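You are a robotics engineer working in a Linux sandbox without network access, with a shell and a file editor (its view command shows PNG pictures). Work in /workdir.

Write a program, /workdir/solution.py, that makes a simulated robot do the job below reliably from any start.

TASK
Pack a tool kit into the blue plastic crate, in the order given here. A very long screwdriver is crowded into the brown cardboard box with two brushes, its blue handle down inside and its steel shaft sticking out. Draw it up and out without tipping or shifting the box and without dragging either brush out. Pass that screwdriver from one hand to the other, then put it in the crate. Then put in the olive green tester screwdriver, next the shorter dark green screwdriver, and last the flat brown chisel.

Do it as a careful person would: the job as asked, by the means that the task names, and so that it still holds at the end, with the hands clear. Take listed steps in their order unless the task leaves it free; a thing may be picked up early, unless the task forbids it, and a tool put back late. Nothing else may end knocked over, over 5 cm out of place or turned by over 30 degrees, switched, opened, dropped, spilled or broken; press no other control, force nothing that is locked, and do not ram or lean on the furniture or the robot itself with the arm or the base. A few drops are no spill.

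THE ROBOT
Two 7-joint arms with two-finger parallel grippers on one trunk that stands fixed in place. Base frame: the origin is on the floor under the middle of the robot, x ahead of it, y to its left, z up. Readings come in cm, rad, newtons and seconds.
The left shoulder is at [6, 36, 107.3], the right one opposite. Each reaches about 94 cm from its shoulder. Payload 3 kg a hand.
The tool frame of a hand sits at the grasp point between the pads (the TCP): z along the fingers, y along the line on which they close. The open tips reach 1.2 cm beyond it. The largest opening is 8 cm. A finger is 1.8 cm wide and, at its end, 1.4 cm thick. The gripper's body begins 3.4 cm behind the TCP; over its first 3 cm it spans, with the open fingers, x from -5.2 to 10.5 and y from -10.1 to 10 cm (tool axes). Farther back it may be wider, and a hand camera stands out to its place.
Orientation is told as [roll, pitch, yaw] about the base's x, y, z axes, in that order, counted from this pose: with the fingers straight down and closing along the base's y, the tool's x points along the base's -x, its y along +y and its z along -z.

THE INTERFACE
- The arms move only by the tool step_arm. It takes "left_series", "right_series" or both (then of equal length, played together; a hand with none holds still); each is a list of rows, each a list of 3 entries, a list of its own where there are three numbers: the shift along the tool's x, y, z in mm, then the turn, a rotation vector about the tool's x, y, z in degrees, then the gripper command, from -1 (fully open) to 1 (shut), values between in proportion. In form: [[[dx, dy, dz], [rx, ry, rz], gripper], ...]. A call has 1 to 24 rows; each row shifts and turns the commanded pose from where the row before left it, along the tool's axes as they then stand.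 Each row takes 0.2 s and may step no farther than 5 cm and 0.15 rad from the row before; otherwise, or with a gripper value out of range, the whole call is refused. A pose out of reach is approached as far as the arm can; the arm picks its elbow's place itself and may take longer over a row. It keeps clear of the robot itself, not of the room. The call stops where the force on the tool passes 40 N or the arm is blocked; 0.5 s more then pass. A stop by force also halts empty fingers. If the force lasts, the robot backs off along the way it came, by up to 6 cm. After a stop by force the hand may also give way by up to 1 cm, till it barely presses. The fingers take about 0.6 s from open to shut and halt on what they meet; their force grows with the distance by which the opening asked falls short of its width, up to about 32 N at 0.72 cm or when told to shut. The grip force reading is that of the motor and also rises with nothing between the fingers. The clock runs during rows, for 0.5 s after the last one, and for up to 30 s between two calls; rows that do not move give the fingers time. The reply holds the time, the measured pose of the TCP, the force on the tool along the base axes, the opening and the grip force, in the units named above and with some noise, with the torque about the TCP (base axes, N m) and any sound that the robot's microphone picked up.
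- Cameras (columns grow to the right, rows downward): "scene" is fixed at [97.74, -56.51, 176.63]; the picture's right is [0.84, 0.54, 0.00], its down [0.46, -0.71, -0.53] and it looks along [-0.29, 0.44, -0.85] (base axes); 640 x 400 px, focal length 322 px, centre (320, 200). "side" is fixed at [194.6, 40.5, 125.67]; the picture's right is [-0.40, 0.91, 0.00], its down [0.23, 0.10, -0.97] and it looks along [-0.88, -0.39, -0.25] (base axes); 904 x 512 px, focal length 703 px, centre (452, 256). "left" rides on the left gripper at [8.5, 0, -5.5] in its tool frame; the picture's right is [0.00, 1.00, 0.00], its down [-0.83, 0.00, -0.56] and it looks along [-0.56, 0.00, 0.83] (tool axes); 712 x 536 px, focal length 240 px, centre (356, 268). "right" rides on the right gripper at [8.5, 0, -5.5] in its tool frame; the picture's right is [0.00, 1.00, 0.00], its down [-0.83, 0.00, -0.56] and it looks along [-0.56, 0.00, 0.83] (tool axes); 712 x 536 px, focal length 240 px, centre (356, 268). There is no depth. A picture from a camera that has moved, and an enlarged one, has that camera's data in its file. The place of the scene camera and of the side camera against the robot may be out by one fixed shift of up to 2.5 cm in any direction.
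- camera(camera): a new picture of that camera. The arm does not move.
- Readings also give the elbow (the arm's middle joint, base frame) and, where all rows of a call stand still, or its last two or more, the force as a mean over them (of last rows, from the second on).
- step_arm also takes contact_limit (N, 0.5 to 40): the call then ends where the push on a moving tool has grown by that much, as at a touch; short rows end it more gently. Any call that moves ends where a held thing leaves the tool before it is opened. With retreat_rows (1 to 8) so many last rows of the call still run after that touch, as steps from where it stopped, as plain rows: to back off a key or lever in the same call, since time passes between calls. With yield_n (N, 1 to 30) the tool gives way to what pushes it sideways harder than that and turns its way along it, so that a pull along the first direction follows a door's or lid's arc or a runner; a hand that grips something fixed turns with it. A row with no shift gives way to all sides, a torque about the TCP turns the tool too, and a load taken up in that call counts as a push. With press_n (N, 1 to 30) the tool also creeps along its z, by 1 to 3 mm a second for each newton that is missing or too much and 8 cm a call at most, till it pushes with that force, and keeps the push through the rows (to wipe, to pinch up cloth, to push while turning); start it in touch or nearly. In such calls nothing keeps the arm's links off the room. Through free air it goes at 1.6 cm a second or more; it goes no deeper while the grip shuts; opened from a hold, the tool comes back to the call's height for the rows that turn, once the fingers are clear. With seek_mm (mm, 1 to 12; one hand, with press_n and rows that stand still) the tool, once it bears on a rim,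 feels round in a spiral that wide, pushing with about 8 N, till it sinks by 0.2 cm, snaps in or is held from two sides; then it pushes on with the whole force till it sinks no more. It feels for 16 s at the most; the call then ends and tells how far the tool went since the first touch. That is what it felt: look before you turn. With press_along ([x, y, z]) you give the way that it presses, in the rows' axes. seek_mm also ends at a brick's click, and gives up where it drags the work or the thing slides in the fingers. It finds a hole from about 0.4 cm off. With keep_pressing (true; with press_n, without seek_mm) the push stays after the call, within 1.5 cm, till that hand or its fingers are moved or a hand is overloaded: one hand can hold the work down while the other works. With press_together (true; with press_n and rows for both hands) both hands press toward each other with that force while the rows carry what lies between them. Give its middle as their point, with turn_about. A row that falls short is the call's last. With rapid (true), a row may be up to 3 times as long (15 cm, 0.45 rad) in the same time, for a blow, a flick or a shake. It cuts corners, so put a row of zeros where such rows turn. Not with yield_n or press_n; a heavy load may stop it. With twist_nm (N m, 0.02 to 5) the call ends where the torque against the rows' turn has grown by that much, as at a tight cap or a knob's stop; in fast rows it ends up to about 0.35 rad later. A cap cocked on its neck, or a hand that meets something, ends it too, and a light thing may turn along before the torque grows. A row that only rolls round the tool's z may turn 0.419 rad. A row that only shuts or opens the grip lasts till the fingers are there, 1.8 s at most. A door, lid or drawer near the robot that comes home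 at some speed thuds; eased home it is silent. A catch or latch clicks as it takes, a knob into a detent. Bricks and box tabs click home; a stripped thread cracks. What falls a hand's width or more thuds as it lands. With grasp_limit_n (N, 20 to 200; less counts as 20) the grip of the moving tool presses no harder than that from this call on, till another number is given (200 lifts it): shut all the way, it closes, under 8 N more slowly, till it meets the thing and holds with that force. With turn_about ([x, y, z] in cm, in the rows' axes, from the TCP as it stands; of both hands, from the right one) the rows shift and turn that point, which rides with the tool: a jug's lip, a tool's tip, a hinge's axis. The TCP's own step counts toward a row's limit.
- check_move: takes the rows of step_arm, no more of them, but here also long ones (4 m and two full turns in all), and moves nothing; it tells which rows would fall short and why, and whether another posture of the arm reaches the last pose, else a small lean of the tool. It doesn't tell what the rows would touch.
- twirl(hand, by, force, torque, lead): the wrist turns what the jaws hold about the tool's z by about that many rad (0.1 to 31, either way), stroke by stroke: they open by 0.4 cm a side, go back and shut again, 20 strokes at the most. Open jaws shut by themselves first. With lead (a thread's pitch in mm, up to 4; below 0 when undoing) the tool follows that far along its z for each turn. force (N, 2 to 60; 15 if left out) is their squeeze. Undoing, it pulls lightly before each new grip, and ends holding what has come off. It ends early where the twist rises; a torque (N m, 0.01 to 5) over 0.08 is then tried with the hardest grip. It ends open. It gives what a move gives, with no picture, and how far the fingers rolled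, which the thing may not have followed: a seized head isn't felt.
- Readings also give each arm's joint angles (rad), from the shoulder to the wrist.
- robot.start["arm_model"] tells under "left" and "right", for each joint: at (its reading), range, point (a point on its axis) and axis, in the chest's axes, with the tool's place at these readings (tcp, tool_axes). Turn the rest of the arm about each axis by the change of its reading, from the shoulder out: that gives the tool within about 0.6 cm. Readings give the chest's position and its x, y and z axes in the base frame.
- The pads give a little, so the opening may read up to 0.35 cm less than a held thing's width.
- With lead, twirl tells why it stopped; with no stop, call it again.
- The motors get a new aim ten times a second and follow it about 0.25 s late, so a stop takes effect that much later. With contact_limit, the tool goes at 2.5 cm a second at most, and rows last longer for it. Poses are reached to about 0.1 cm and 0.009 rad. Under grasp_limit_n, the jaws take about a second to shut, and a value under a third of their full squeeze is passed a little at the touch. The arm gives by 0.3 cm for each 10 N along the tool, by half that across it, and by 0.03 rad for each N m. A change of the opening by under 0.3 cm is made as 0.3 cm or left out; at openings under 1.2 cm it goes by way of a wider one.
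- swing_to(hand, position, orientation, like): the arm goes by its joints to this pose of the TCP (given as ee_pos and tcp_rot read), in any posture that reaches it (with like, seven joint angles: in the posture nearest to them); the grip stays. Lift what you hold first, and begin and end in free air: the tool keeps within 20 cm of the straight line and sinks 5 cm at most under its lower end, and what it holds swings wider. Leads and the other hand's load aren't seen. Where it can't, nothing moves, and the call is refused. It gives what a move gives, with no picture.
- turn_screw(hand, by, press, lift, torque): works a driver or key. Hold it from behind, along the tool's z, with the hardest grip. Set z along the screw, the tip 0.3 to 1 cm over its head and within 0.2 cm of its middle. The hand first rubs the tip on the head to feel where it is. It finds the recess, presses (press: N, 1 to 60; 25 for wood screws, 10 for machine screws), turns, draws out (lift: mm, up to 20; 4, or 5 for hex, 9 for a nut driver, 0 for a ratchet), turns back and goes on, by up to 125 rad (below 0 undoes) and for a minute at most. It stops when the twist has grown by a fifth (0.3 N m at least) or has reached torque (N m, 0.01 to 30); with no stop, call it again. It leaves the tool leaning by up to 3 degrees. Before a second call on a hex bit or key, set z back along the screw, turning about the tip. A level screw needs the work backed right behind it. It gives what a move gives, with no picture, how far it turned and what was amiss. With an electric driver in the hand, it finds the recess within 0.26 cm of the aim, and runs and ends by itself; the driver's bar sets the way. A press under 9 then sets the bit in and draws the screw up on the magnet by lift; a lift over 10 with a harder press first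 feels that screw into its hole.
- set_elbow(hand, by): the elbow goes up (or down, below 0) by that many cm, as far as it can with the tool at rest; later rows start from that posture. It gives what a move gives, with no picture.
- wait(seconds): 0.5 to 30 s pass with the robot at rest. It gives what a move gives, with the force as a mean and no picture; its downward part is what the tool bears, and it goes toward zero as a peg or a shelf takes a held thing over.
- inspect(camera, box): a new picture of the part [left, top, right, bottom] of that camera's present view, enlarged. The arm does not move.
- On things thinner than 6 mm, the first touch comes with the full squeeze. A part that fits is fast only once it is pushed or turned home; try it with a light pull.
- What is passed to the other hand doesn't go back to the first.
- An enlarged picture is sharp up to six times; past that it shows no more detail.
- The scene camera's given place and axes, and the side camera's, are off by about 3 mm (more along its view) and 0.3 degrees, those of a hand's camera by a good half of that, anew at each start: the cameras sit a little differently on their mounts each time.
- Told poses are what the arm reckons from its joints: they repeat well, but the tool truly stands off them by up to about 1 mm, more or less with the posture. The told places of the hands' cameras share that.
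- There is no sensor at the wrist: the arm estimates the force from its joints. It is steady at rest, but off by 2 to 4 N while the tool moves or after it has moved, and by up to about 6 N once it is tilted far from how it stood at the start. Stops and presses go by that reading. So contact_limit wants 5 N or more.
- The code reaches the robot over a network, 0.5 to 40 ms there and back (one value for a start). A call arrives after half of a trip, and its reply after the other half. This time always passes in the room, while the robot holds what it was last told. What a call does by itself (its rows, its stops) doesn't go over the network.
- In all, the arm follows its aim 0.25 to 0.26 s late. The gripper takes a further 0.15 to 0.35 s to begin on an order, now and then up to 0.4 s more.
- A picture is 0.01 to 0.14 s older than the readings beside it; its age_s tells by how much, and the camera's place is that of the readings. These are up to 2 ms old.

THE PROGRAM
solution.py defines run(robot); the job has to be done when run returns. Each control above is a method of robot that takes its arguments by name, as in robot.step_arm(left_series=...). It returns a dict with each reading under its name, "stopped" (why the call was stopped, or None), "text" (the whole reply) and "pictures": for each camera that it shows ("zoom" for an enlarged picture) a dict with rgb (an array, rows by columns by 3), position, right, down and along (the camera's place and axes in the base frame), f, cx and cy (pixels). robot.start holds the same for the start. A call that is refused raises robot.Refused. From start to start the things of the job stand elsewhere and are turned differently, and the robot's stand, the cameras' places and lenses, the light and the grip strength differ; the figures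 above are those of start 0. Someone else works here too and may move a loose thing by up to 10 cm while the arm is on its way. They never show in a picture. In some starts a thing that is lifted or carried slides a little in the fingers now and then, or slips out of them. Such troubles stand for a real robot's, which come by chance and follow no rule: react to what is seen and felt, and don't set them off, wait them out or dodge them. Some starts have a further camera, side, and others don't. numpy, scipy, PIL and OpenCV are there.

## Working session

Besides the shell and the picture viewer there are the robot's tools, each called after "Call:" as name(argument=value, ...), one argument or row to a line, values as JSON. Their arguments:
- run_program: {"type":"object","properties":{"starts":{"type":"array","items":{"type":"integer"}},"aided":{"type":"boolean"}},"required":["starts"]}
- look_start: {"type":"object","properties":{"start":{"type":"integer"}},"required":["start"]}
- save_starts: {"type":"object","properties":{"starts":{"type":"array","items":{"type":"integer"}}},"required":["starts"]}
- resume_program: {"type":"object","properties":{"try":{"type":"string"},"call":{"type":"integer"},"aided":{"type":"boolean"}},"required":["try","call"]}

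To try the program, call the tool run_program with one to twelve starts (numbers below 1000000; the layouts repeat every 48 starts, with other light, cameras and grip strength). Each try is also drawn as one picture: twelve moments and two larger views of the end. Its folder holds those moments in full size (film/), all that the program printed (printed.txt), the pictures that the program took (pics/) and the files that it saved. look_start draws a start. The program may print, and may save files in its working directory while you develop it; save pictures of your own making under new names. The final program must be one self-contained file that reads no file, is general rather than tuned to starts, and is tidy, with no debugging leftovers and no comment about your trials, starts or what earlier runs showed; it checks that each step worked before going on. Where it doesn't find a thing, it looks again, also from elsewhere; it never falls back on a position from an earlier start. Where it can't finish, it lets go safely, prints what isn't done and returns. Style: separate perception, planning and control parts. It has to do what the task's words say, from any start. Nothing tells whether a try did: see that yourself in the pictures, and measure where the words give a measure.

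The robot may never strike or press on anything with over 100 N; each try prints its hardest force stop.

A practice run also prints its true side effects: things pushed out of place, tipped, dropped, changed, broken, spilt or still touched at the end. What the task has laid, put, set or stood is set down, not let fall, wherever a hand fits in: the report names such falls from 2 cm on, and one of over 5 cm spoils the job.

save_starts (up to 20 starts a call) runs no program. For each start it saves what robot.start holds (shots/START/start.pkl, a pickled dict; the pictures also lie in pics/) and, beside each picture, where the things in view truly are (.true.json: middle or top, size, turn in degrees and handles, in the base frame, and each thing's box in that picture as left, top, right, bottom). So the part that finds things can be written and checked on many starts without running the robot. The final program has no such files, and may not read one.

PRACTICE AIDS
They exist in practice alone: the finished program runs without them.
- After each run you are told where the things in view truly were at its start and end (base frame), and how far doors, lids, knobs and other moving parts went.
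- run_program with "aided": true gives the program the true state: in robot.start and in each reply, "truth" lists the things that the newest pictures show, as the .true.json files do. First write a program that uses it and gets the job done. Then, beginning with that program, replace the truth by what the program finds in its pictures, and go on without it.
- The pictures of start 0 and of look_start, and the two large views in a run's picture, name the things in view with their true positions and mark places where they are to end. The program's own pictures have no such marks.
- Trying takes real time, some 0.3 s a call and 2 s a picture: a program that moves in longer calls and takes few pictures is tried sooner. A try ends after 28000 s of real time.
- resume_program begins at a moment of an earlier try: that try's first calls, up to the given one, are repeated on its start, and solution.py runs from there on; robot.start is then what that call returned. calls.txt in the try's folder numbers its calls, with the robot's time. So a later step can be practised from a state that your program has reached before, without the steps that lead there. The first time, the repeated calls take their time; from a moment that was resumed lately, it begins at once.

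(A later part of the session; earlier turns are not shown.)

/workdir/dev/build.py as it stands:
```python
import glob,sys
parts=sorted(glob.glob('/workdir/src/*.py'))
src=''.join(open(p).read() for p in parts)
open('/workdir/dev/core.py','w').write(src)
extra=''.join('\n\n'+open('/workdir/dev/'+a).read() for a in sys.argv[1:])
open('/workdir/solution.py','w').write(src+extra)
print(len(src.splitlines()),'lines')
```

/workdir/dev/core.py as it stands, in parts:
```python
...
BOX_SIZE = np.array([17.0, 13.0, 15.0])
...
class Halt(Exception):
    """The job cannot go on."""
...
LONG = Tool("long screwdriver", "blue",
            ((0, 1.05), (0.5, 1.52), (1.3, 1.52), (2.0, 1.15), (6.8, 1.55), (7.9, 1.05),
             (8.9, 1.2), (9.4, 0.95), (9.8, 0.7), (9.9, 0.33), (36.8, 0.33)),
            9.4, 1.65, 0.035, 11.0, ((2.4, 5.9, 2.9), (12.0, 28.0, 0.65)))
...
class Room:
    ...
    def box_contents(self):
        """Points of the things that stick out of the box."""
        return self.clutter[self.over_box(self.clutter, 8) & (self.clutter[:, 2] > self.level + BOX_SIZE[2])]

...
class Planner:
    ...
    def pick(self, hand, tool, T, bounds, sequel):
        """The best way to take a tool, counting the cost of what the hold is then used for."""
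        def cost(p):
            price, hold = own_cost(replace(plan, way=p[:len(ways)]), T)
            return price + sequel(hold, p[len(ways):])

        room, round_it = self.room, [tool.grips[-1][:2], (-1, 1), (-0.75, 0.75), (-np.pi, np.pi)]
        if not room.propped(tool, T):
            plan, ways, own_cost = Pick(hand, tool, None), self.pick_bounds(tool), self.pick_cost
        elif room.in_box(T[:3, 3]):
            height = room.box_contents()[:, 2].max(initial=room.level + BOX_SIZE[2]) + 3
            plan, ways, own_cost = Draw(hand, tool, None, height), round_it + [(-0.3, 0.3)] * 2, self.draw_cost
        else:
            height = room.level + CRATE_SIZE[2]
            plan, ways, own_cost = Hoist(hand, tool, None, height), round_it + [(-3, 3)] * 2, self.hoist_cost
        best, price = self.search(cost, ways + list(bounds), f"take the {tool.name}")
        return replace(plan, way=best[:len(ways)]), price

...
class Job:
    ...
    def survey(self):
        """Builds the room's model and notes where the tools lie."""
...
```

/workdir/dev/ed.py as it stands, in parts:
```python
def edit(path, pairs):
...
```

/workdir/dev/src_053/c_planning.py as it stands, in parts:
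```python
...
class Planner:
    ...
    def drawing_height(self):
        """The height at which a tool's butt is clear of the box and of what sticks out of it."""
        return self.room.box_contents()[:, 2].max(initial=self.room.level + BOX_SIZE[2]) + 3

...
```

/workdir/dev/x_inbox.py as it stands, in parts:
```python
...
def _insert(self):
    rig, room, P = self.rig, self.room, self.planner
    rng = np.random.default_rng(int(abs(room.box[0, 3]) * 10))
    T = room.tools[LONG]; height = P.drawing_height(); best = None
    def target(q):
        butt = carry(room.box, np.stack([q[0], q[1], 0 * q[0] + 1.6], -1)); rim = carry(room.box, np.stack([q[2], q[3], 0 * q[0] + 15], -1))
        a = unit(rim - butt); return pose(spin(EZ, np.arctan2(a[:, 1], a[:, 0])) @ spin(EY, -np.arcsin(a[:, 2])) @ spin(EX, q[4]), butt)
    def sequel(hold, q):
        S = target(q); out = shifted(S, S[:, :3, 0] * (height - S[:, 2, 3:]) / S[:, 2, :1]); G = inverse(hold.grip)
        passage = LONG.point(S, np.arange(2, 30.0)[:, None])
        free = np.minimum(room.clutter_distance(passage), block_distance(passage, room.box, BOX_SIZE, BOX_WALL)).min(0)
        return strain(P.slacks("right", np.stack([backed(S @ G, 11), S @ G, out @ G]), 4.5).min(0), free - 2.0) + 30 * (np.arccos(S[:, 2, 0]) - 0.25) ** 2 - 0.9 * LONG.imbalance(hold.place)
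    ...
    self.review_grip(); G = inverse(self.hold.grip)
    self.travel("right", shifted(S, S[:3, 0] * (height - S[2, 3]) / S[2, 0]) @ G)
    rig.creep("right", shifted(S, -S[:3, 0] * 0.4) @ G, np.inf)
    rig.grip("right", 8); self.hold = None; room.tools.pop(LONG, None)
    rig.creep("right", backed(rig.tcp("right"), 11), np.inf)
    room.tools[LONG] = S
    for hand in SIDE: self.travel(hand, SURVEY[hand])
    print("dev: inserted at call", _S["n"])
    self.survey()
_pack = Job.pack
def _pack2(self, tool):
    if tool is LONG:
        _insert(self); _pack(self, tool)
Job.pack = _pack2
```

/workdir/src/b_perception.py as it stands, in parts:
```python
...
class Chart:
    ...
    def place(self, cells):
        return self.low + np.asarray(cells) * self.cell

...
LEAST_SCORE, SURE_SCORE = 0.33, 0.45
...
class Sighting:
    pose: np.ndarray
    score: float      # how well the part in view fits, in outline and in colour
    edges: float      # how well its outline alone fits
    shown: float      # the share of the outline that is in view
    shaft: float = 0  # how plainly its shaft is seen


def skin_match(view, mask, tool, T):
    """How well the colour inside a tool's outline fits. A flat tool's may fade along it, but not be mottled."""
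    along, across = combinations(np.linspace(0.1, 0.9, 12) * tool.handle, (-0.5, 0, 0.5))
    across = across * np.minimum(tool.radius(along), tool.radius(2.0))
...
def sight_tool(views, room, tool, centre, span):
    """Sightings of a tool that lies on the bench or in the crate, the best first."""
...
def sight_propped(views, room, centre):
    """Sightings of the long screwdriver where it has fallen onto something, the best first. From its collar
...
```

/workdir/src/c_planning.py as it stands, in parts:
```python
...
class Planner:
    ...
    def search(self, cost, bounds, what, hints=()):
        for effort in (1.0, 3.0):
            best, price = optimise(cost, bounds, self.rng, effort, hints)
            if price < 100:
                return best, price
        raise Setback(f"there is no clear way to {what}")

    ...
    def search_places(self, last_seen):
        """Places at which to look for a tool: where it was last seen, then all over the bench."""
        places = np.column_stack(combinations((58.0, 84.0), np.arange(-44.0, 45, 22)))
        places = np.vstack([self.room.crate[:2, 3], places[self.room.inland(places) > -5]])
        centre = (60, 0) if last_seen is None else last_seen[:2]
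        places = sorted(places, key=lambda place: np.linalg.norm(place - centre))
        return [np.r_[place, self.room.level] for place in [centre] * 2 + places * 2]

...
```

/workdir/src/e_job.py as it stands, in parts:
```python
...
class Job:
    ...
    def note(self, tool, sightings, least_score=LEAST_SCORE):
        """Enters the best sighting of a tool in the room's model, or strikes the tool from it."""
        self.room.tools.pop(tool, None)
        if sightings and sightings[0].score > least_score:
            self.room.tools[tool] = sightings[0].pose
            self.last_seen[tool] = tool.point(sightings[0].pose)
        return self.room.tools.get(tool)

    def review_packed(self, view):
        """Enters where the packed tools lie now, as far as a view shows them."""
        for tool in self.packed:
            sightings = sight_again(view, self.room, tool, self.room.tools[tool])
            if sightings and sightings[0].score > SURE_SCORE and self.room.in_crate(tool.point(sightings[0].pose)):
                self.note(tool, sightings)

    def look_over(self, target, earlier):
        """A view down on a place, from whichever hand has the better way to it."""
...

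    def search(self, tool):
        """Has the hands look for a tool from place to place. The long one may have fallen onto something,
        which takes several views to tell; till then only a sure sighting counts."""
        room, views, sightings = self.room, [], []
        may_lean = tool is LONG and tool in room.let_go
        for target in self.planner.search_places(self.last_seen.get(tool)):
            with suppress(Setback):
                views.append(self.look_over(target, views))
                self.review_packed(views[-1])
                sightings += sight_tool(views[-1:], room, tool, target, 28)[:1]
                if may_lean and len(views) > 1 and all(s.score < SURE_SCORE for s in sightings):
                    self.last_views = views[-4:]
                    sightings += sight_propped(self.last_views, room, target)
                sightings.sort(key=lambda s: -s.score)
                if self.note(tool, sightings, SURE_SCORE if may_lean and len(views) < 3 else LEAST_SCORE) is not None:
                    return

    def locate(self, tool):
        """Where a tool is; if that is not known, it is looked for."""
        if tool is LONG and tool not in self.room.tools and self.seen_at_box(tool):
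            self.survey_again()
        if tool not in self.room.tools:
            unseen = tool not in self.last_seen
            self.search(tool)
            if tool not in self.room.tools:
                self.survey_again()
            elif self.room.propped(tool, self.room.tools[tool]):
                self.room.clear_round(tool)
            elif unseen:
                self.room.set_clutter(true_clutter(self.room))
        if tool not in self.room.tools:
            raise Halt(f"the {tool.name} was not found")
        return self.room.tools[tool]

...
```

Call:
run_program(
  starts=[5057,5062,5059,5002,5016,5030],
  aided=true,
)

```text
start 5057: the program ran to its end; ended at 353 s after 135 calls; force stops 0; side effects: none; picture: runs/055_start5057/film.png
truly, at the start (base frame, cm): screwdriver middle [76.7, -25.6, 76.1], turned -90.0 degrees; resale crate top [89.6, 25.4, 76.2], turned -176.0 degrees; tester screwdriver middle [55.2, -12.9, 75.7], turned 1.0 degrees; screwdriver middle [69.0, -6.5, 75.8], turned -26.0 degrees; cold chisel middle [59.6, -5.4, 75.5], turned -107.0 degrees; box middle [99.6, -8.2, 82.5], turned -166.0 degrees
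truly, at the end (base frame, cm): screwdriver middle [86.0, 13.6, 85.4], turned -173.0 degrees; resale crate top [89.6, 25.4, 76.2], turned -176.0 degrees; tester screwdriver middle [55.2, -12.9, 75.7], turned 1.0 degrees; screwdriver middle [69.0, -6.5, 75.8], turned -26.0 degrees; cold chisel middle [59.6, -5.4, 75.5], turned -107.0 degrees; box middle [99.6, -8.2, 82.5], turned -166.0 degrees
t153 FORCED [ 75.  33. 100.] 83 inside 0.65 handle in True tip in False
t156 Setback: the long screwdriver slipped out of the left hand.
t220 FORCED [76. 23. 98.] -120 inside 0.76 handle in True tip in False
t222 Setback: the long screwdriver slipped out of the left hand.
t275 Setback: the long screwdriver is not where it was seen.
t304 Setback: there is no clear way to take the long screwdriver from where it leans.
t333 The long screwdriver is left as it lies in the crate; no hand fits in to set it down again.
t333 Stopped: dev: only the long one.
t333 Not packed: tester screwdriver, short screwdriver, chisel.

start 5062: the program ran to its end; ended at 310 s after 144 calls; force stops 0; side effects: none; picture: runs/055_start5062/film.png
truly, at the start (base frame, cm): screwdriver middle [68.0, -26.8, 76.0], turned -83.0 degrees; resale crate top [78.7, 29.3, 76.2], turned 104.0 degrees; tester screwdriver middle [54.1, -1.5, 75.7], turned -53.0 degrees; screwdriver middle [66.2, -6.3, 75.8], turned -174.0 degrees; cold chisel middle [73.4, 0.9, 75.5], turned -150.0 degrees; box middle [85.1, -23.2, 82.5], turned 49.0 degrees; hand brush middle [80.5, -27.6, 89.2], turned 48.0 degrees
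truly, at the end (base frame, cm): screwdriver middle [79.3, 29.9, 77.2], turned -43.0 degrees; resale crate top [78.7, 29.3, 76.2], turned 104.0 degrees; tester screwdriver middle [54.1, -1.5, 75.7], turned -53.0 degrees; screwdriver middle [66.2, -6.3, 75.8], turned -174.0 degrees; cold chisel middle [73.4, 0.9, 75.5], turned -150.0 degrees; box middle [85.1, -23.2, 82.5], turned 49.0 degrees
t116 FORCED [70. 25. 97.] 173 inside 0.62 handle in True tip in False
t118 Setback: the long screwdriver slipped out of the left hand.
t166 FORCED [76. 45. 99.] 134 inside 0.62 handle in True tip in False
t168 Setback: the long screwdriver slipped out of the left hand.
t232 FORCED [79. 23. 97.] -6 inside 0.81 handle in False tip in False
t234 Setback: the long screwdriver slipped out of the left hand.
t303 The long screwdriver is in the crate.
t303 Stopped: dev: only the long one.
t303 Not packed: tester screwdriver, short screwdriver, chisel.

start 5059: the program ran to its end; ended at 781 s after 318 calls; force stops 0; side effects: none; picture: runs/055_start5059/film.png
truly, at the start (base frame, cm): screwdriver middle [71.7, -20.6, 76.1], turned -90.0 degrees; resale crate top [66.4, 28.3, 76.2], turned 161.0 degrees; tester screwdriver middle [47.1, -1.6, 75.7], turned -77.0 degrees; screwdriver middle [64.8, 0.2, 75.8], turned 60.0 degrees; cold chisel middle [47.8, -16.5, 75.5], turned 111.0 degrees; box middle [97.4, -6.7, 82.5], turned 117.0 degrees
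truly, at the end (base frame, cm): screwdriver middle [35.1, 12.0, 74.5], turned 165.0 degrees; resale crate top [66.5, 28.4, 76.2], turned 161.0 degrees; tester screwdriver middle [47.1, -1.6, 75.7], turned -77.0 degrees; screwdriver middle [60.1, -14.0, 75.7], turned 53.0 degrees; cold chisel middle [47.8, -16.5, 75.5], turned 111.0 degrees; box middle [97.4, -6.7, 82.5], turned 117.0 degrees
t117 Setback: the right elbow has strayed.
t218 FORCED [71. 16. 98.] -144 inside 0.59 handle in False tip in False
t220 Setback: the long screwdriver slipped out of the left hand.
t268 FORCED [72. 20. 98.] 102 inside 0.73 handle in False tip in True
t270 Setback: the long screwdriver slipped out of the left hand.
t312 Setback: a move was stopped: stopped in row 11 (left hand): the held thing left the tool; the commanded pose is now the measured one.
t343 Setback: the long screwdriver is not where it was seen.
t389 Setback: the left hand closed to 0.0 cm, not to 0.7 cm.
t444 Setback: the long screwdriver is not where it was seen.
t544 Setback: the long screwdriver is not where it was seen.
t586 Setback: the long screwdriver is not where it was seen.
t629 Setback: the long screwdriver is not where it was seen.
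t683 Setback: the long screwdriver is not where it was seen.
t770 Stopped: the long screwdriver could not be packed.
t770 Not packed: long screwdriver, tester screwdriver, short screwdriver, chisel.

start 5002: the program ran to its end; ended at 283 s after 98 calls; force stops 0; side effects: none; picture: runs/055_start5002/film.png
truly, at the start (base frame, cm): screwdriver middle [76.7, -25.6, 76.1], turned -90.0 degrees; resale crate top [77.0, 23.0, 76.2], turned 0.0 degrees; tester screwdriver middle [50.6, 6.0, 75.7], turned -81.0 degrees; screwdriver middle [50.9, -11.8, 75.8], turned -62.0 degrees; cold chisel middle [61.5, -4.2, 75.5], turned -123.0 degrees; box middle [87.6, -3.3, 82.5], turned -22.0 degrees; plastic crate middle [77.0, 23.0, 83.5], turned 0.0 degrees
truly, at the end (base frame, cm): screwdriver middle [67.8, 35.3, 86.7], turned 174.0 degrees; resale crate top [77.0, 23.0, 76.2], turned 0.0 degrees; tester screwdriver middle [50.6, 6.0, 75.7], turned -81.0 degrees; screwdriver middle [50.9, -11.8, 75.8], turned -62.0 degrees; cold chisel middle [61.5, -4.2, 75.5], turned -123.0 degrees; box middle [87.6, -3.3, 82.5], turned -22.0 degrees
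t176 FORCED [68. 34. 97.] 176 inside 0.76 handle in True tip in False
t178 Setback: the long screwdriver slipped out of the left hand.
t220 Setback: the left hand closed to 0.0 cm, not to 0.7 cm.
t233 Setback: there is no clear way to take the long screwdriver from where it leans.
t257 The long screwdriver is left as it lies in the crate; no hand fits in to set it down again.
t257 Stopped: dev: only the long one.
t257 Not packed: tester screwdriver, short screwdriver, chisel.

start 5016: the program ran to its end; ended at 552 s after 238 calls; force stops 0; side effects: none; picture: runs/055_start5016/film.png
truly, at the start (base frame, cm): screwdriver middle [76.7, -20.6, 76.1], turned -90.0 degrees; resale crate top [76.2, 33.1, 76.2], turned 1.0 degrees; tester screwdriver middle [51.7, 7.6, 75.7], turned -99.0 degrees; screwdriver middle [56.4, -4.0, 75.8], turned 142.0 degrees; cold chisel middle [57.9, -34.4, 75.5], turned -92.0 degrees; box middle [93.9, -16.1, 82.5], turned 106.0 degrees; plastic crate middle [76.2, 33.1, 83.5], turned 1.0 degrees
truly, at the end (base frame, cm): screwdriver middle [76.2, 33.4, 77.2], turned -149.0 degrees; resale crate top [76.2, 33.1, 76.2], turned 1.0 degrees; tester screwdriver middle [51.7, 7.6, 75.7], turned -99.0 degrees; screwdriver middle [56.4, -4.0, 75.8], turned 142.0 degrees; cold chisel middle [57.9, -34.4, 75.5], turned -92.0 degrees; box middle [93.9, -16.1, 82.5], turned 106.0 degrees
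t75 Setback: a move was stopped: stopped in row 7 (right hand): the held thing left the tool; the commanded pose is now the measured one.
t116 Setback: a move was stopped: stopped in row 13 (right hand): the held thing left the tool; the commanded pose is now the measured one.
t153 Setback: the right hand lost what it held.
t184 Setback: a move was stopped: stopped in row 8 (right hand): the held thing left the tool; the commanded pose is now the measured one.
t223 Setback: the right elbow has strayed.
t279 FORCED [58. 28. 99.] -128 inside 0.51 handle in True tip in False
t281 Setback: the long screwdriver slipped out of the left hand.
t344 FORCED [65. 28. 96.] 157 inside 0.70 handle in True tip in False
t346 Setback: the long screwdriver slipped out of the left hand.
t414 FORCED [69. 23. 96.] -109 inside 0.62 handle in True tip in False
t417 Setback: the long screwdriver slipped out of the left hand.
t463 Setback: the left hand lost what it held.
t540 The long screwdriver is in the crate.
t540 Stopped: dev: only the long one.
t540 Not packed: tester screwdriver, short screwdriver, chisel.

start 5030: the program ran to its end; ended at 400 s after 171 calls; force stops 0; side effects: none; picture: runs/055_start5030/film.png
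truly, at the start (base frame, cm): screwdriver middle [76.7, -30.6, 76.1], turned -90.0 degrees; resale crate top [67.9, 22.0, 76.2], turned -50.0 degrees; tester screwdriver middle [56.4, -28.6, 75.7], turned 6.0 degrees; screwdriver middle [56.5, -16.2, 75.8], turned -138.0 degrees; cold chisel middle [56.4, -36.6, 75.5], turned 105.0 degrees; box middle [98.0, -32.9, 82.5], turned -139.0 degrees
truly, at the end (base frame, cm): screwdriver middle [67.4, 21.5, 77.2], turned 163.0 degrees; resale crate top [67.9, 22.0, 76.2], turned -50.0 degrees; tester screwdriver middle [56.4, -28.6, 75.7], turned 6.0 degrees; screwdriver middle [56.5, -16.2, 75.8], turned -138.0 degrees; cold chisel middle [56.4, -36.6, 75.5], turned 105.0 degrees; box middle [98.0, -32.9, 82.5], turned -139.0 degrees
t181 FORCED [67.  7. 97.] -60 inside 0.70 handle in True tip in False
t184 Setback: the long screwdriver slipped out of the left hand.
t234 FORCED [57. 35. 99.] 98 inside 0.57 handle in True tip in False
t237 Setback: the long screwdriver slipped out of the left hand.
t307 FORCED [ 67.  11. 100.] -117 inside 0.68 handle in True tip in False
t309 Setback: the long screwdriver slipped out of the left hand.
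t387 The long screwdriver is in the crate.
t387 Stopped: dev: only the long one.
t387 Not packed: tester screwdriver, short screwdriver, chisel.
```

```bash
cd /workdir; for s in 5057 5002 5059; do echo "=== $s"; grep -v "^    #" runs/055_start$s/log.txt | awk '/FORCED/{f++} f>0' | grep -v "route\|plan look\|box at rest\|== recover\|== fetch\|crate moved\|sight long screwdriver  true" | sed 's/long screwdriver/L/g' | cut -c1-190 | head -36; done
```

```text
=== 5057
FORCED [ 75.  33. 100.] 83 inside 0.65 handle in True tip in False
Setback: the L slipped out of the left hand.
  propped L 2 [74.71 32.23 87.91] 85 s0.48 e0.52 v0.88 | [74.71 32.21 87.9 ] 85 s0.48 e0.52 v0.88 true ([74.6, 32.5, 88.1], 85.0, 72) 0.7s
  plan take the L [21.37 -0.67  0.12  0.3   0.91 -0.88 -3.67 -1.3  -2.57  0.02 -0.02  1.85] cost 16.4 1.4s
== draw_out
  refit [74.69 31.99 88.13] 85 s0.48 e0.52 v0.57 expected [74.71 32.23 87.91] true ([74.6, 32.5, 88.1], 85.0, 72)
FORCED [76. 23. 98.] -120 inside 0.76 handle in True tip in False
Setback: the L slipped out of the left hand.
  propped L 2  true ([83.2, 13.1, 86.1], -169.0, 152) 1.1s
  sight L [85.4   6.49 76.  ] -173 s0.62 e0.68 v0.44 true ([83.2, 13.1, 86.1], -169.0, 152) 0.2s
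  plan nudge left [36.8  -0.62 -0.14  4.74 -2.49 -0.2   0.1 ] 14.0s
  again L [85.35  6.89 76.  ] -172 s0.00 e0.11 v0.73 expected [85.4   6.49 76.  ] true ([83.6, 12.8, 86.0], -171.0, 145) 0.1s
Setback: the L is not where it was seen.
  propped L 2  true ([86.0, 13.6, 85.4], -173.0, 146) 0.1s
  propped L 3  true ([86.0, 13.6, 85.4], -173.0, 146) 0.8s
  propped L 4  true ([86.0, 13.6, 85.4], -173.0, 146) 1.1s
  propped L 4 [86.39 13.82 85.51] -175 s0.47 e0.50 v0.01 | [86.43 13.85 85.47] -175 s0.47 e0.50 v0.01 true ([86.0, 13.6, 85.4], -173.0, 146) 1.7s
Setback: there is no clear way to take the L from where it leans.
  propped L 2 [86.5  13.58 84.68] -173 s0.52 e0.53 v0.98 | [86.77 13.69 85.23] -174 s0.50 e0.51 v0.96 true ([86.0, 13.6, 85.4], -173.0, 146) 0.9s
The L is left as it lies in the crate; no hand fits in to set it down again.
Stopped: dev: only the long one.
Not packed: tester screwdriver, short screwdriver, chisel.
== finish
=== 5002
FORCED [68. 34. 97.] 176 inside 0.76 handle in True tip in False
Setback: the L slipped out of the left hand.
  propped L 2 [71.88 34.58 89.43] 172 s0.45 e0.52 v1.00 true ([67.8, 35.3, 86.7], 174.0, 71) 0.8s
  plan take the L [21.66  0.35  0.14 -1.28  0.67 -0.97 -0.63  0.04 -2.55 -0.1   0.02 -1.14] cost 13.4 1.9s
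== draw_out
  refit [71.56 34.54 89.15] 173 s0.39 e0.46 v0.95 expected [71.88 34.58 89.43] true ([67.8, 35.3, 86.7], 174.0, 71)
Setback: the left hand closed to 0.0 cm, not to 0.7 cm.
  propped L 2 [68.09 35.2  86.4 ] 174 s0.53 e0.52 v0.66 | [67.88 35.22 86.49] 174 s0.52 e0.51 v0.67 true ([67.8, 35.3, 86.7], 174.0, 71) 1.0s
Setback: there is no clear way to take the L from where it leans.
  propped L 2 [67.65 35.32 86.55] 174 s0.52 e0.50 v0.98 | [67.83 35.3  86.47] 174 s0.52 e0.50 v1.00 true ([67.8, 35.3, 86.7], 174.0, 71) 1.0s
The L is left as it lies in the crate; no hand fits in to set it down again.
Stopped: dev: only the long one.
Not packed: tester screwdriver, short screwdriver, chisel.
== finish
=== 5059
FORCED [71. 16. 98.] -144 inside 0.59 handle in False tip in False
Setback: the L slipped out of the left hand.
  sight L [63.83 23.98 77.25] 179 s0.55 e0.63 v0.96 true ([64.0, 23.7, 77.2], 179.0, 68) 0.2s
  plan take the L [10.87  0.82 -0.18  0.11 -5.93 -2.96 -0.33 -0.18 -0.23 -3.92] cost 8.1 1.7s
  again L [64.29 23.91 77.25] 179 s0.63 e0.63 v0.70 expected [63.83 23.98 77.25] true ([64.0, 23.7, 77.2], 179.0, 68) 0.1s
  last L [64.29 23.95 77.18] 179 s0.00 e0.58 v0.39 expected [64.29 23.91 77.18] true ([64.0, 23.7, 77.2], 179.0, 68)
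FORCED [72. 20. 98.] 102 inside 0.73 handle in False tip in True
Setback: the L slipped out of the left hand.
  sight L [48.77 10.23 75.98] 161 s0.64 e0.70 v0.90 | [48.8  10.21 75.98] 161 s0.64 e0.70 v0.90 | [74.69  1.18 75.98] -19 s0.32 e0.50 v0.92 true ([48.8, 9.9, 75.7], 160.0, 19) 0.3s
  plan take the L [18.59  0.06 -0.57 -0.59  1.36  0.68  0.62 -0.26 -0.08 -1.81] cost 11.9 1.2s
  again L [48.92 10.06 75.98] 161 s0.56 e0.56 v0.42 expected [48.77 10.23 75.98] true ([48.8, 9.9, 75.7], 160.0, 19) 0.0s
  last L [48.93 10.09 76.01] 160 s0.60 e0.60 v0.41 expected [48.92 10.06 76.01] true ([48.8, 9.9, 75.7], 160.0, 19)
Setback: a move was stopped: stopped in row 11 (left hand): the held thing left the tool; the commanded pose is now the measured one.
  sight L [61.44  4.62 76.01] -18 s0.33 e0.50 v1.00 | [61.93  4.19 76.01] -18 s0.30 e0.45 v1.00 true ([35.1, 12.0, 74.5], 165.0, 24) 0.1s
  propped L 2  true ([35.1, 12.0, 74.5], 165.0, 24) 0.9s
  sight L [61.62  4.95 76.01] -16 s0.39 e0.60 v1.00 | [61.42  4.25 76.01] -19 s0.38 e0.58 v1.00 true ([35.1, 12.0, 74.5], 165.0, 24) 0.1s
  propped L 3  true ([35.1, 12.0, 74.5], 165.0, 24) 1.2s
  plan take the L [14.27  0.55  0.35 -0.55 -2.99  1.98 -0.57  0.28 -0.14 -3.6 ] cost 14.6 1.0s
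  again L [61.7   5.2  76.01] -16 s0.23 e0.32 v0.84 expected [61.62  4.95 76.01] true ([35.1, 12.0, 74.5], 165.0, 24) 0.1s
Setback: the L is not where it was seen.
  sight L [61.28  6.44 76.01] -11 s0.31 e0.46 v1.00 | [61.26  6.44 76.01] -11 s0.31 e0.46 v1.00 true ([35.1, 12.0, 74.5], 165.0, 24) 0.1s
  sight L [61.78  7.56 76.01] -6 s0.31 e0.50 v1.00 | [61.74  7.48 76.01] -6 s0.30 e0.48 v1.00 true ([35.1, 12.0, 74.5], 165.0, 24) 0.1s
  propped L 2 [35.42  8.71 79.69] -177 s0.51 e0.56 v0.76 true ([35.1, 12.0, 74.5], 165.0, 24) 0.8s
  plan take the L [17.11 -0.64  0.16 -0.46  1.42  1.83  0.76  0.45 -2.55  0.01  0.01 -3.02] cost 2.7 1.7s
== draw_out
  refit [35.33  8.84 79.5 ] -177 s0.44 e0.56 v0.74 expected [35.42  8.71 79.69] true ([35.1, 12.0, 74.5], 165.0, 24)
Setback: the left hand closed to 0.0 cm, not to 0.7 cm.
  sight L [62.19  6.43 76.01] -10 s0.36 e0.56 v0.94 | [62.2   6.45 76.01] -9 s0.35 e0.56 v0.94 true ([35.1, 12.0, 74.5], 165.0, 24) 0.2s
  sight L [60.84  4.87 76.01] -17 s0.32 e0.45 v0.74 | [61.89  4.85 76.01] -17 s0.29 e0.41 v0.72 true ([35.1, 12.0, 74.5], 165.0, 24) 0.1s
  propped L 2  true ([35.1, 12.0, 74.5], 165.0, 24) 0.8s
  sight L [62.35  6.28 76.01] -11 s0.29 e0.44 v1.00 | [60.88  6.14 76.01] -13 s0.28 e0.42 v1.00 true ([35.1, 12.0, 74.5], 165.0, 24) 0.1s
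  propped L 3  true ([35.1, 12.0, 74.5], 165.0, 24) 1.1s
  plan take the L [  3.84   0.12   0.36  -0.65 -12.79   3.07  -0.42   0.1   -0.03   0.39] cost 21.5 1.0s
  plan nudge left [ 6.8   0.77 -0.18  2.2  -1.04  0.56 -0.3 ] 18.0s
  sight L [61.72  6.17 76.01] -11 s0.26 e0.44 v0.63 | [61.73  6.14 76.01] -11 s0.26 e0.45 v0.63 true ([35.1, 12.0, 74.5], 165.0, 24) 0.1s
  again L [61.72  6.17 76.01] -11 s0.26 e0.44 v0.63 | [61.73  6.14 76.01] -11 s0.26 e0.45 v0.63 | [61.77  6.56 76.01] -9 s0.25 e0.43 v0.63 expected [62.19  6.43 76.01] true ([35.1, 12.0, 74.
```

```bash
cd /workdir; for s in 5062 5016 5030; do echo "=== $s"; grep -v "^    #" runs/055_start$s/log.txt | awk '/FORCED/{f++} f>0' | grep "FORCED\|propped\|refit\|plan take\|held\|Setback" | sed 's/long screwdriver/L/g; s/ | .* true/ true/' | cut -c1-150 | grep -v "slipped out"; done; cat > /tmp/e.py <<'EOF'
from ed import edit
edit('e_job.py', [
("    def search(self, tool):", "    def locate(", '''    def search(self, tool):
        """Has the hands look for a tool from place to place. The long one may have fallen onto something,
        which takes three views to tell; till then only a sure and full sighting counts."""
        room, views, sightings = self.room, [], []
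        for target in self.planner.search_places(self.last_seen.get(tool)):
            with suppress(Setback):
                views.append(self.look_over(target, views))
                self.review_packed(views[-1])
                sightings = sorted(sightings + sight_tool(views[-1:], room, tool, target, 28)[:1], key=lambda s: -s.score)
                if tool is LONG and tool in room.let_go and not (sightings and sightings[0].plain):
                    if len(views) < 3:
                        continue
                    self.last_views = views[-4:]
                    sightings = sight_propped(self.last_views, room, target) or sightings
                if self.note(tool, sightings) is not None:
                    return

''')])
edit('b_perception.py', [('''    shaft: float = 0  # how plainly its shaft is seen
''','''    shaft: float = 0  # how plainly its shaft is seen

    @property
    def beyond_doubt(self):
        return self.score > SURE_SCORE and self.shown > 0.7
''')])
edit('e_job.py', [("sightings[0].plain","sightings[0].beyond_doubt"),
("                sightings = sorted(sightings + sight_tool(views[-1:], room, tool, target, 28)[:1], key=lambda s: -s.score)\n",
 "                sightings += sight_tool(views[-1:], room, tool, target, 28)[:1]\n                sightings.sort(key=lambda s: -s.score)\n"),
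("till then only a sure and full sighting counts","till then only a sighting beyond doubt counts")])
edit('c_planning.py', [("[centre] * 2 + places * 2","[centre] * 3 + places * 2")])
EOF
dev/py /tmp/e.py
```

```text
=== 5062
FORCED [70. 25. 97.] 173 inside 0.62 handle in True tip in False
  propped L 2 [74.23 33.81 85.51] 132 s0.63 e0.64 v0.86 true ([74.0, 34.0, 85.3], 132.0, 147) 0.9s
  plan take the L [18.38  0.69  0.22  0.19 -0.44  0.5  -1.64  0.17  0.65  0.11 -0.07 -3.11] cost 4.1 1.8s
  refit [74.24 33.91 85.45] 132 s0.60 e0.62 v0.89 expected [74.23 33.81 85.51] true ([74.0, 34.0, 85.3], 132.0, 147)
FORCED [76. 45. 99.] 134 inside 0.62 handle in True tip in False
  propped L 2 [71.42 39.26 86.66] 168 s0.60 e0.60 v0.87 true ([71.1, 39.4, 86.6], 168.0, 143) 0.8s
  plan take the L [12.74 -0.14  0.16 -0.5   1.49 -1.38  4.84 -1.41  2.61 -0.12 -0.04 -1.49] cost 2.3 1.8s
  refit [71.51 39.21 86.5 ] 168 s0.63 e0.64 v0.94 expected [71.42 39.26 86.66] true ([71.1, 39.4, 86.6], 168.0, 143)
FORCED [79. 23. 97.] -6 inside 0.81 handle in False tip in False
  propped L 2 [79.34 22.08 93.73] -2 s0.60 e0.66 v0.70 true ([79.5, 21.7, 92.9], -3.0, 68) 0.8s
  plan take the L [14.07 -0.16  0.17 -0.85  1.19  0.64  3.84 -0.86  2.63  0.   -0.12 -2.5 ] cost 2.0 1.7s
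  refit [79.43 21.57 92.88] -4 s0.63 e0.69 v0.68 expected [79.34 22.08 93.73] true ([79.5, 21.7, 92.9], -3.0, 68)
  held L expected [ 79.28  30.08 100.17] seen [ 79.44  29.94 100.29] -43 s0.70 e0.79 v0.88 turn 0.2 true ([79.3, 30.0, 100.1], -43.0, 26) 0.2s
=== 5016
FORCED [58. 28. 99.] -128 inside 0.51 handle in True tip in False
  propped L 2  true ([61.4, 25.7, 87.4], -115.0, 141) 0.7s
  propped L 3 [61.66 25.78 87.34] -114 s0.61 e0.64 v0.84 true ([61.4, 25.7, 87.4], -115.0, 141) 1.0s
  plan take the L [17.44 -0.71 -0.05 -0.54  2.37  2.19  0.35 -0.53  0.59  0.06 -0.07 -0.13] cost 6.1 1.4s
  refit [61.73 25.94 87.28] -114 s0.62 e0.65 v0.62 expected [61.66 25.78 87.34] true ([61.4, 25.7, 87.4], -115.0, 141)
FORCED [65. 28. 96.] 157 inside 0.70 handle in True tip in False
  propped L 2 [68.64 33.89 84.25] 132 s0.62 e0.62 v0.89 true ([68.4, 34.0, 85.0], 131.0, 111) 0.7s
  plan take the L [16.5   0.14  0.    0.2   2.12 -0.53 -1.62 -1.84  0.49 -0.22 -0.04 -3.07] cost 5.6 1.3s
  refit [68.74 33.78 84.64] 131 s0.63 e0.64 v0.86 expected [68.64 33.89 84.25] true ([68.4, 34.0, 85.0], 131.0, 111)
FORCED [69. 23. 96.] -109 inside 0.62 handle in True tip in False
  propped L 2  true ([66.7, 24.5, 86.5], -150.0, 29) 0.8s
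  propped L 3 [66.88 24.53 86.29] -150 s0.61 e0.63 v0.95 true ([66.7, 24.5, 86.5], -150.0, 29) 1.7s
  plan take the L [18.08  0.94 -0.14  0.52  0.1   0.21 -0.15 -0.81  2.59  0.24  0.05 -3.24] cost 4.6 1.4s
  refit [66.87 24.53 86.29] -150 s0.60 e0.62 v0.90 expected [66.88 24.53 86.29] true ([66.7, 24.5, 86.5], -150.0, 29)
Setback: the left hand lost what it held.
  propped L 2 [65.38 23.35 87.14] -152 s0.60 e0.62 v0.89 true ([65.1, 23.3, 87.1], -152.0, 38) 1.1s
  plan take the L [17.08 -0.14  0.09  0.51  1.65  0.14 -0.76 -3.11 -0.41 -0.32 -0.21 -1.06] cost 7.6 1.7s
  refit [65.41 23.36 86.79] -152 s0.63 e0.68 v0.73 expected [65.38 23.35 87.14] true ([65.1, 23.3, 87.1], -152.0, 38)
  held L expected [76.27 33.79 99.4 ] seen [76.28 33.78 99.51] -148 s0.68 e0.78 v0.93 turn 0.4 true ([76.0, 33.6, 99.6], -148.0, 57) 0.1s
=== 5030
FORCED [67.  7. 97.] -60 inside 0.70 handle in True tip in False
  propped L 2 [67.95  6.73 87.27] -72 s0.61 e0.67 v0.83 true ([67.9, 6.6, 87.4], -72.0, 39) 0.9s
  plan take the L [15.44 -0.39  0.04 -0.66 -0.76  3.    2.75  2.33 -2.64 -0.33 -0.02 -0.11] cost 3.9 1.5s
  refit [68.03  6.83 87.17] -72 s0.60 e0.65 v0.80 expected [67.95  6.73 87.27] true ([67.9, 6.6, 87.4], -72.0, 39)
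FORCED [57. 35. 99.] 98 inside 0.57 handle in True tip in False
  propped L 2 [64.06 35.01 86.57] 67 s0.60 e0.58 v0.85 true ([64.2, 35.3, 86.9], 66.0, 71) 0.8s
  plan take the L [12.22 -0.97  0.14  0.77 -0.18 -1.44  4.92  3.19 -2.54 -0.22  0.03 -3.09] cost 2.5 1.9s
  refit [63.99 34.84 86.49] 67 s0.63 e0.64 v1.00 expected [64.06 35.01 86.57] true ([64.2, 35.3, 86.9], 66.0, 71)
FORCED [ 67.  11. 100.] -117 inside 0.68 handle in True tip in False
  propped L 2 [70.58  8.75 86.59] -95 s0.61 e0.63 v0.82 true ([70.4, 8.6, 86.7], -95.0, 37) 0.7s
  plan take the L [14.94 -0.24 -0.12  0.05 -0.18 -2.45  1.06 -1.57  2.51  0.01 -0.03 -0.98] cost 8.6 1.5s
  refit [70.64  8.72 86.48] -94 s0.61 e0.63 v0.80 expected [70.58  8.75 86.59] true ([70.4, 8.6, 86.7], -95.0, 37)
  held L expected [67.19 21.57 99.7 ] seen [ 66.87  21.64 100.06] 163 s0.82 e0.86 v0.96 turn 6.6 true ([67.1, 21.5, 100.2], 163.0, 19) 0.1s
  held L expected [ 67.2   21.57 100.  ] seen [ 67.17  21.58 100.02] 163 s0.80 e0.86 v0.96 turn 0.1 true ([67.3, 21.5, 100.2], 163.0, 21) 0.2s
```

```bash
cd /workdir; ls -d runs/033*; python3 - <<'EOF'
s=open('/workdir/dev/x_inbox.py').read()
s=s.replace("height = P.drawing_height()","height = room.box_contents()[:, 2].max(initial=room.level + BOX_SIZE[2]) + 3")
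s=s.replace("    self.survey()\n","    self.last_seen.pop(LONG, None); room.let_go.clear(); self.survey()\n")
s=s.replace("        _insert(self); _pack(self, tool)\n","        _insert(self); _pack(self, tool)\n    raise Halt('dev: only the long one')\n")
open('/workdir/dev/x_inbox.py','w').write(s)
EOF
python3 dev/build.py x_log.py x_inbox.py;  dev/py dev/fake.py -t 7 2>&1 | tail -4
```

```text
runs/033_start10
runs/033_start16
runs/033_start20
runs/033_start29
2653 lines
  7 ok   falls 0.3 0.3 1.2 1.4 hand 1.9 arm 1.4 load 2.0 other 1.7 reach 2.0 shoves 0 grasps 6 t258 cpu25 
      Setback: the chisel no longer lies by the fingers.
```

Call:
run_program(
  starts=[5002,5008,5012,5021,5000,5014],
  aided=true,
)

```text
start 5002: the program ran to its end; ended at 294 s after 121 calls; force stops 0; side effects: none; picture: runs/056_start5002/film.png
truly, at the start (base frame, cm): screwdriver middle [76.7, -25.6, 76.1], turned -90.0 degrees; resale crate top [77.0, 23.0, 76.2], turned 0.0 degrees; tester screwdriver middle [50.6, 6.0, 75.7], turned -81.0 degrees; screwdriver middle [50.9, -11.8, 75.8], turned -62.0 degrees; cold chisel middle [61.5, -4.2, 75.5], turned -123.0 degrees; box middle [87.6, -3.3, 82.5], turned -22.0 degrees; plastic crate middle [77.0, 23.0, 83.5], turned 0.0 degrees
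truly, at the end (base frame, cm): screwdriver middle [76.4, 22.9, 77.2], turned -147.0 degrees; resale crate top [77.0, 23.0, 76.2], turned 0.0 degrees; tester screwdriver middle [50.6, 6.0, 75.7], turned -81.0 degrees; screwdriver middle [50.9, -11.8, 75.8], turned -62.0 degrees; cold chisel middle [61.5, -4.2, 75.5], turned -123.0 degrees; box middle [87.6, -3.3, 82.5], turned -22.0 degrees
t120 dev: inserted at call 52
t282 The long screwdriver is in the crate.
t282 Stopped: dev: only the long one.
t282 Not packed: tester screwdriver, short screwdriver, chisel.

start 5008: the program ran to its end; ended at 110 s after 51 calls; force stops 0; side effects: none; picture: runs/056_start5008/film.png
truly, at the start (base frame, cm): screwdriver middle [76.7, -25.6, 76.1], turned -90.0 degrees; resale crate top [74.6, 29.6, 76.2], turned 172.0 degrees; tester screwdriver middle [59.1, 1.9, 75.7], turned 173.0 degrees; screwdriver middle [59.3, -10.3, 75.8], turned -167.0 degrees; cold chisel middle [54.8, -28.3, 75.5], turned 120.0 degrees; box middle [89.1, -1.8, 82.5], turned 170.0 degrees
truly, at the end (base frame, cm): screwdriver middle [85.5, -3.7, 93.8], turned -107.0 degrees; resale crate top [74.6, 29.6, 76.2], turned 172.0 degrees; tester screwdriver middle [59.1, 1.9, 75.7], turned 173.0 degrees; screwdriver middle [59.3, -10.3, 75.8], turned -167.0 degrees; cold chisel middle [54.8, -28.3, 75.5], turned 120.0 degrees; box middle [89.1, -1.8, 82.5], turned 170.0 degrees; hand brush middle [95.1, -2.9, 89.3], turned 169.0 degrees; wire brush middle [92.9, -7.2, 86.1], turned 170.0 degrees; plastic crate middle [74.6, 29.6, 83.5], turned 172.0 degrees
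t107 Stopped: the left hand fell short.
t107 Not packed: long screwdriver, tester screwdriver, short screwdriver, chisel.

start 5012: the program ran to its end; ended at 352 s after 137 calls; force stops 0; side effects: none; picture: runs/056_start5012/film.png
truly, at the start (base frame, cm): screwdriver middle [71.7, -30.6, 76.1], turned -90.0 degrees; resale crate top [70.0, 30.7, 76.2], turned -178.0 degrees; tester screwdriver middle [58.6, 0.6, 75.7], turned -142.0 degrees; screwdriver middle [50.2, -15.9, 75.8], turned 136.0 degrees; cold chisel middle [47.3, -37.9, 75.5], turned -77.0 degrees; box middle [83.7, -26.5, 82.5], turned 101.0 degrees; hand brush middle [84.9, -32.5, 89.4], turned 101.0 degrees; wire brush middle [80.3, -32.1, 86.1], turned 99.0 degrees; plastic crate middle [70.0, 30.7, 83.5], turned -178.0 degrees
truly, at the end (base frame, cm): screwdriver middle [69.9, 27.3, 77.2], turned -154.0 degrees; resale crate top [70.0, 30.7, 76.2], turned -178.0 degrees; tester screwdriver middle [58.6, 0.6, 75.7], turned -142.0 degrees; screwdriver middle [50.2, -15.9, 75.8], turned 136.0 degrees; cold chisel middle [47.3, -37.9, 75.5], turned -77.0 degrees; box middle [83.7, -26.6, 82.5], turned 101.0 degrees
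t122 dev: inserted at call 50
t343 The long screwdriver is in the crate.
t343 Stopped: dev: only the long one.
t343 Not packed: tester screwdriver, short screwdriver, chisel.

start 5021: the program ran to its end; ended at 48 s after 24 calls; force stops 0; side effects: none; picture: runs/056_start5021/film.png
truly, at the start (base frame, cm): screwdriver middle [71.7, -25.6, 76.1], turned -90.0 degrees; resale crate top [77.1, 24.4, 76.2], turned -161.0 degrees; tester screwdriver middle [48.1, -3.3, 75.7], turned 173.0 degrees; screwdriver middle [57.6, -12.6, 75.8], turned -110.0 degrees; cold chisel middle [51.0, -35.0, 75.5], turned -98.0 degrees; box middle [91.5, -21.3, 82.5], turned -121.0 degrees
truly, at the end (base frame, cm): screwdriver middle [71.7, -25.6, 76.1], turned -90.0 degrees; resale crate top [77.1, 24.4, 76.2], turned -161.0 degrees; tester screwdriver middle [48.1, -3.3, 75.7], turned 173.0 degrees; screwdriver middle [57.6, -12.6, 75.8], turned -110.0 degrees; cold chisel middle [51.0, -35.0, 75.5], turned -98.0 degrees; box middle [91.5, -21.3, 82.5], turned -121.0 degrees
t13 Stopped: there is no clear way to take the long screwdriver.
t13 Not packed: long screwdriver, tester screwdriver, short screwdriver, chisel.

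start 5000: the program ran to its end; ended at 1008 s after 417 calls; force stops 0; side effects: none; picture: runs/056_start5000/film.png
truly, at the start (base frame, cm): screwdriver middle [81.7, -25.6, 76.1], turned -90.0 degrees; resale crate top [71.2, 28.8, 76.2], turned 157.0 degrees; tester screwdriver middle [62.5, -24.4, 75.7], turned 179.0 degrees; screwdriver middle [62.1, -12.1, 75.8], turned 174.0 degrees; cold chisel middle [58.7, -36.0, 75.5], turned 78.0 degrees; box middle [93.9, -12.2, 82.5], turned 82.0 degrees; plastic crate middle [71.2, 28.8, 83.5], turned 157.0 degrees
truly, at the end (base frame, cm): screwdriver middle [91.5, -17.1, 90.0], turned -90.0 degrees; resale crate top [71.2, 28.8, 76.2], turned 157.0 degrees; tester screwdriver middle [62.5, -24.4, 75.7], turned 179.0 degrees; screwdriver middle [62.1, -12.1, 75.8], turned 174.0 degrees; cold chisel middle [58.7, -36.0, 75.5], turned 78.0 degrees; box middle [93.9, -12.1, 82.5], turned 82.0 degrees
t109 dev: inserted at call 51
t122 Setback: there is no clear way to take the long screwdriver from where it leans.
t252 Setback: the right hand closed to 2.3 cm, not to 0.7 cm.
t343 Setback: the right hand closed to 2.4 cm, not to 0.7 cm.
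t431 Setback: there is no clear way to take the long screwdriver from where it leans.
t431 Setback: there is no clear way to take the long screwdriver from where it leans.
t495 Setback: there is no clear way to take the long screwdriver from where it leans.
t557 Setback: there is no clear way to take the long screwdriver from where it leans.
t679 Setback: the right hand closed to 2.3 cm, not to 0.7 cm.
t764 Setback: the right hand closed to 2.1 cm, not to 0.7 cm.
t852 Setback: the right hand closed to 2.1 cm, not to 0.7 cm.
t933 Setback: the right hand closed to 2.3 cm, not to 0.7 cm.
t955 Setback: there is no clear way to take the long screwdriver from where it leans.
t955 Stopped: the long screwdriver could not be packed.
t955 Not packed: long screwdriver, tester screwdriver, short screwdriver, chisel.

start 5014: the program ran to its end; ended at 50 s after 24 calls; force stops 0; side effects: none; picture: runs/056_start5014/film.png
truly, at the start (base frame, cm): screwdriver middle [68.0, -26.8, 76.0], turned -83.0 degrees; resale crate top [78.7, 29.3, 76.2], turned 104.0 degrees; tester screwdriver middle [54.1, -1.5, 75.7], turned -53.0 degrees; screwdriver middle [66.2, -6.3, 75.8], turned -174.0 degrees; cold chisel middle [73.4, 0.9, 75.5], turned -150.0 degrees; box middle [85.1, -23.2, 82.5], turned 49.0 degrees; hand brush middle [80.5, -27.6, 89.2], turned 48.0 degrees; wire brush middle [78.9, -23.9, 86.0], turned 51.0 degrees
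truly, at the end (base frame, cm): screwdriver middle [68.0, -26.8, 76.0], turned -83.0 degrees; resale crate top [78.7, 29.3, 76.2], turned 104.0 degrees; tester screwdriver middle [54.1, -1.5, 75.7], turned -53.0 degrees; screwdriver middle [66.2, -6.3, 75.8], turned -174.0 degrees; cold chisel middle [73.4, 0.9, 75.5], turned -150.0 degrees; box middle [85.1, -23.2, 82.5], turned 49.0 degrees
t15 Stopped: there is no clear way to take the long screwdriver.
t15 Not packed: long screwdriver, tester screwdriver, short screwdriver, chisel.
```

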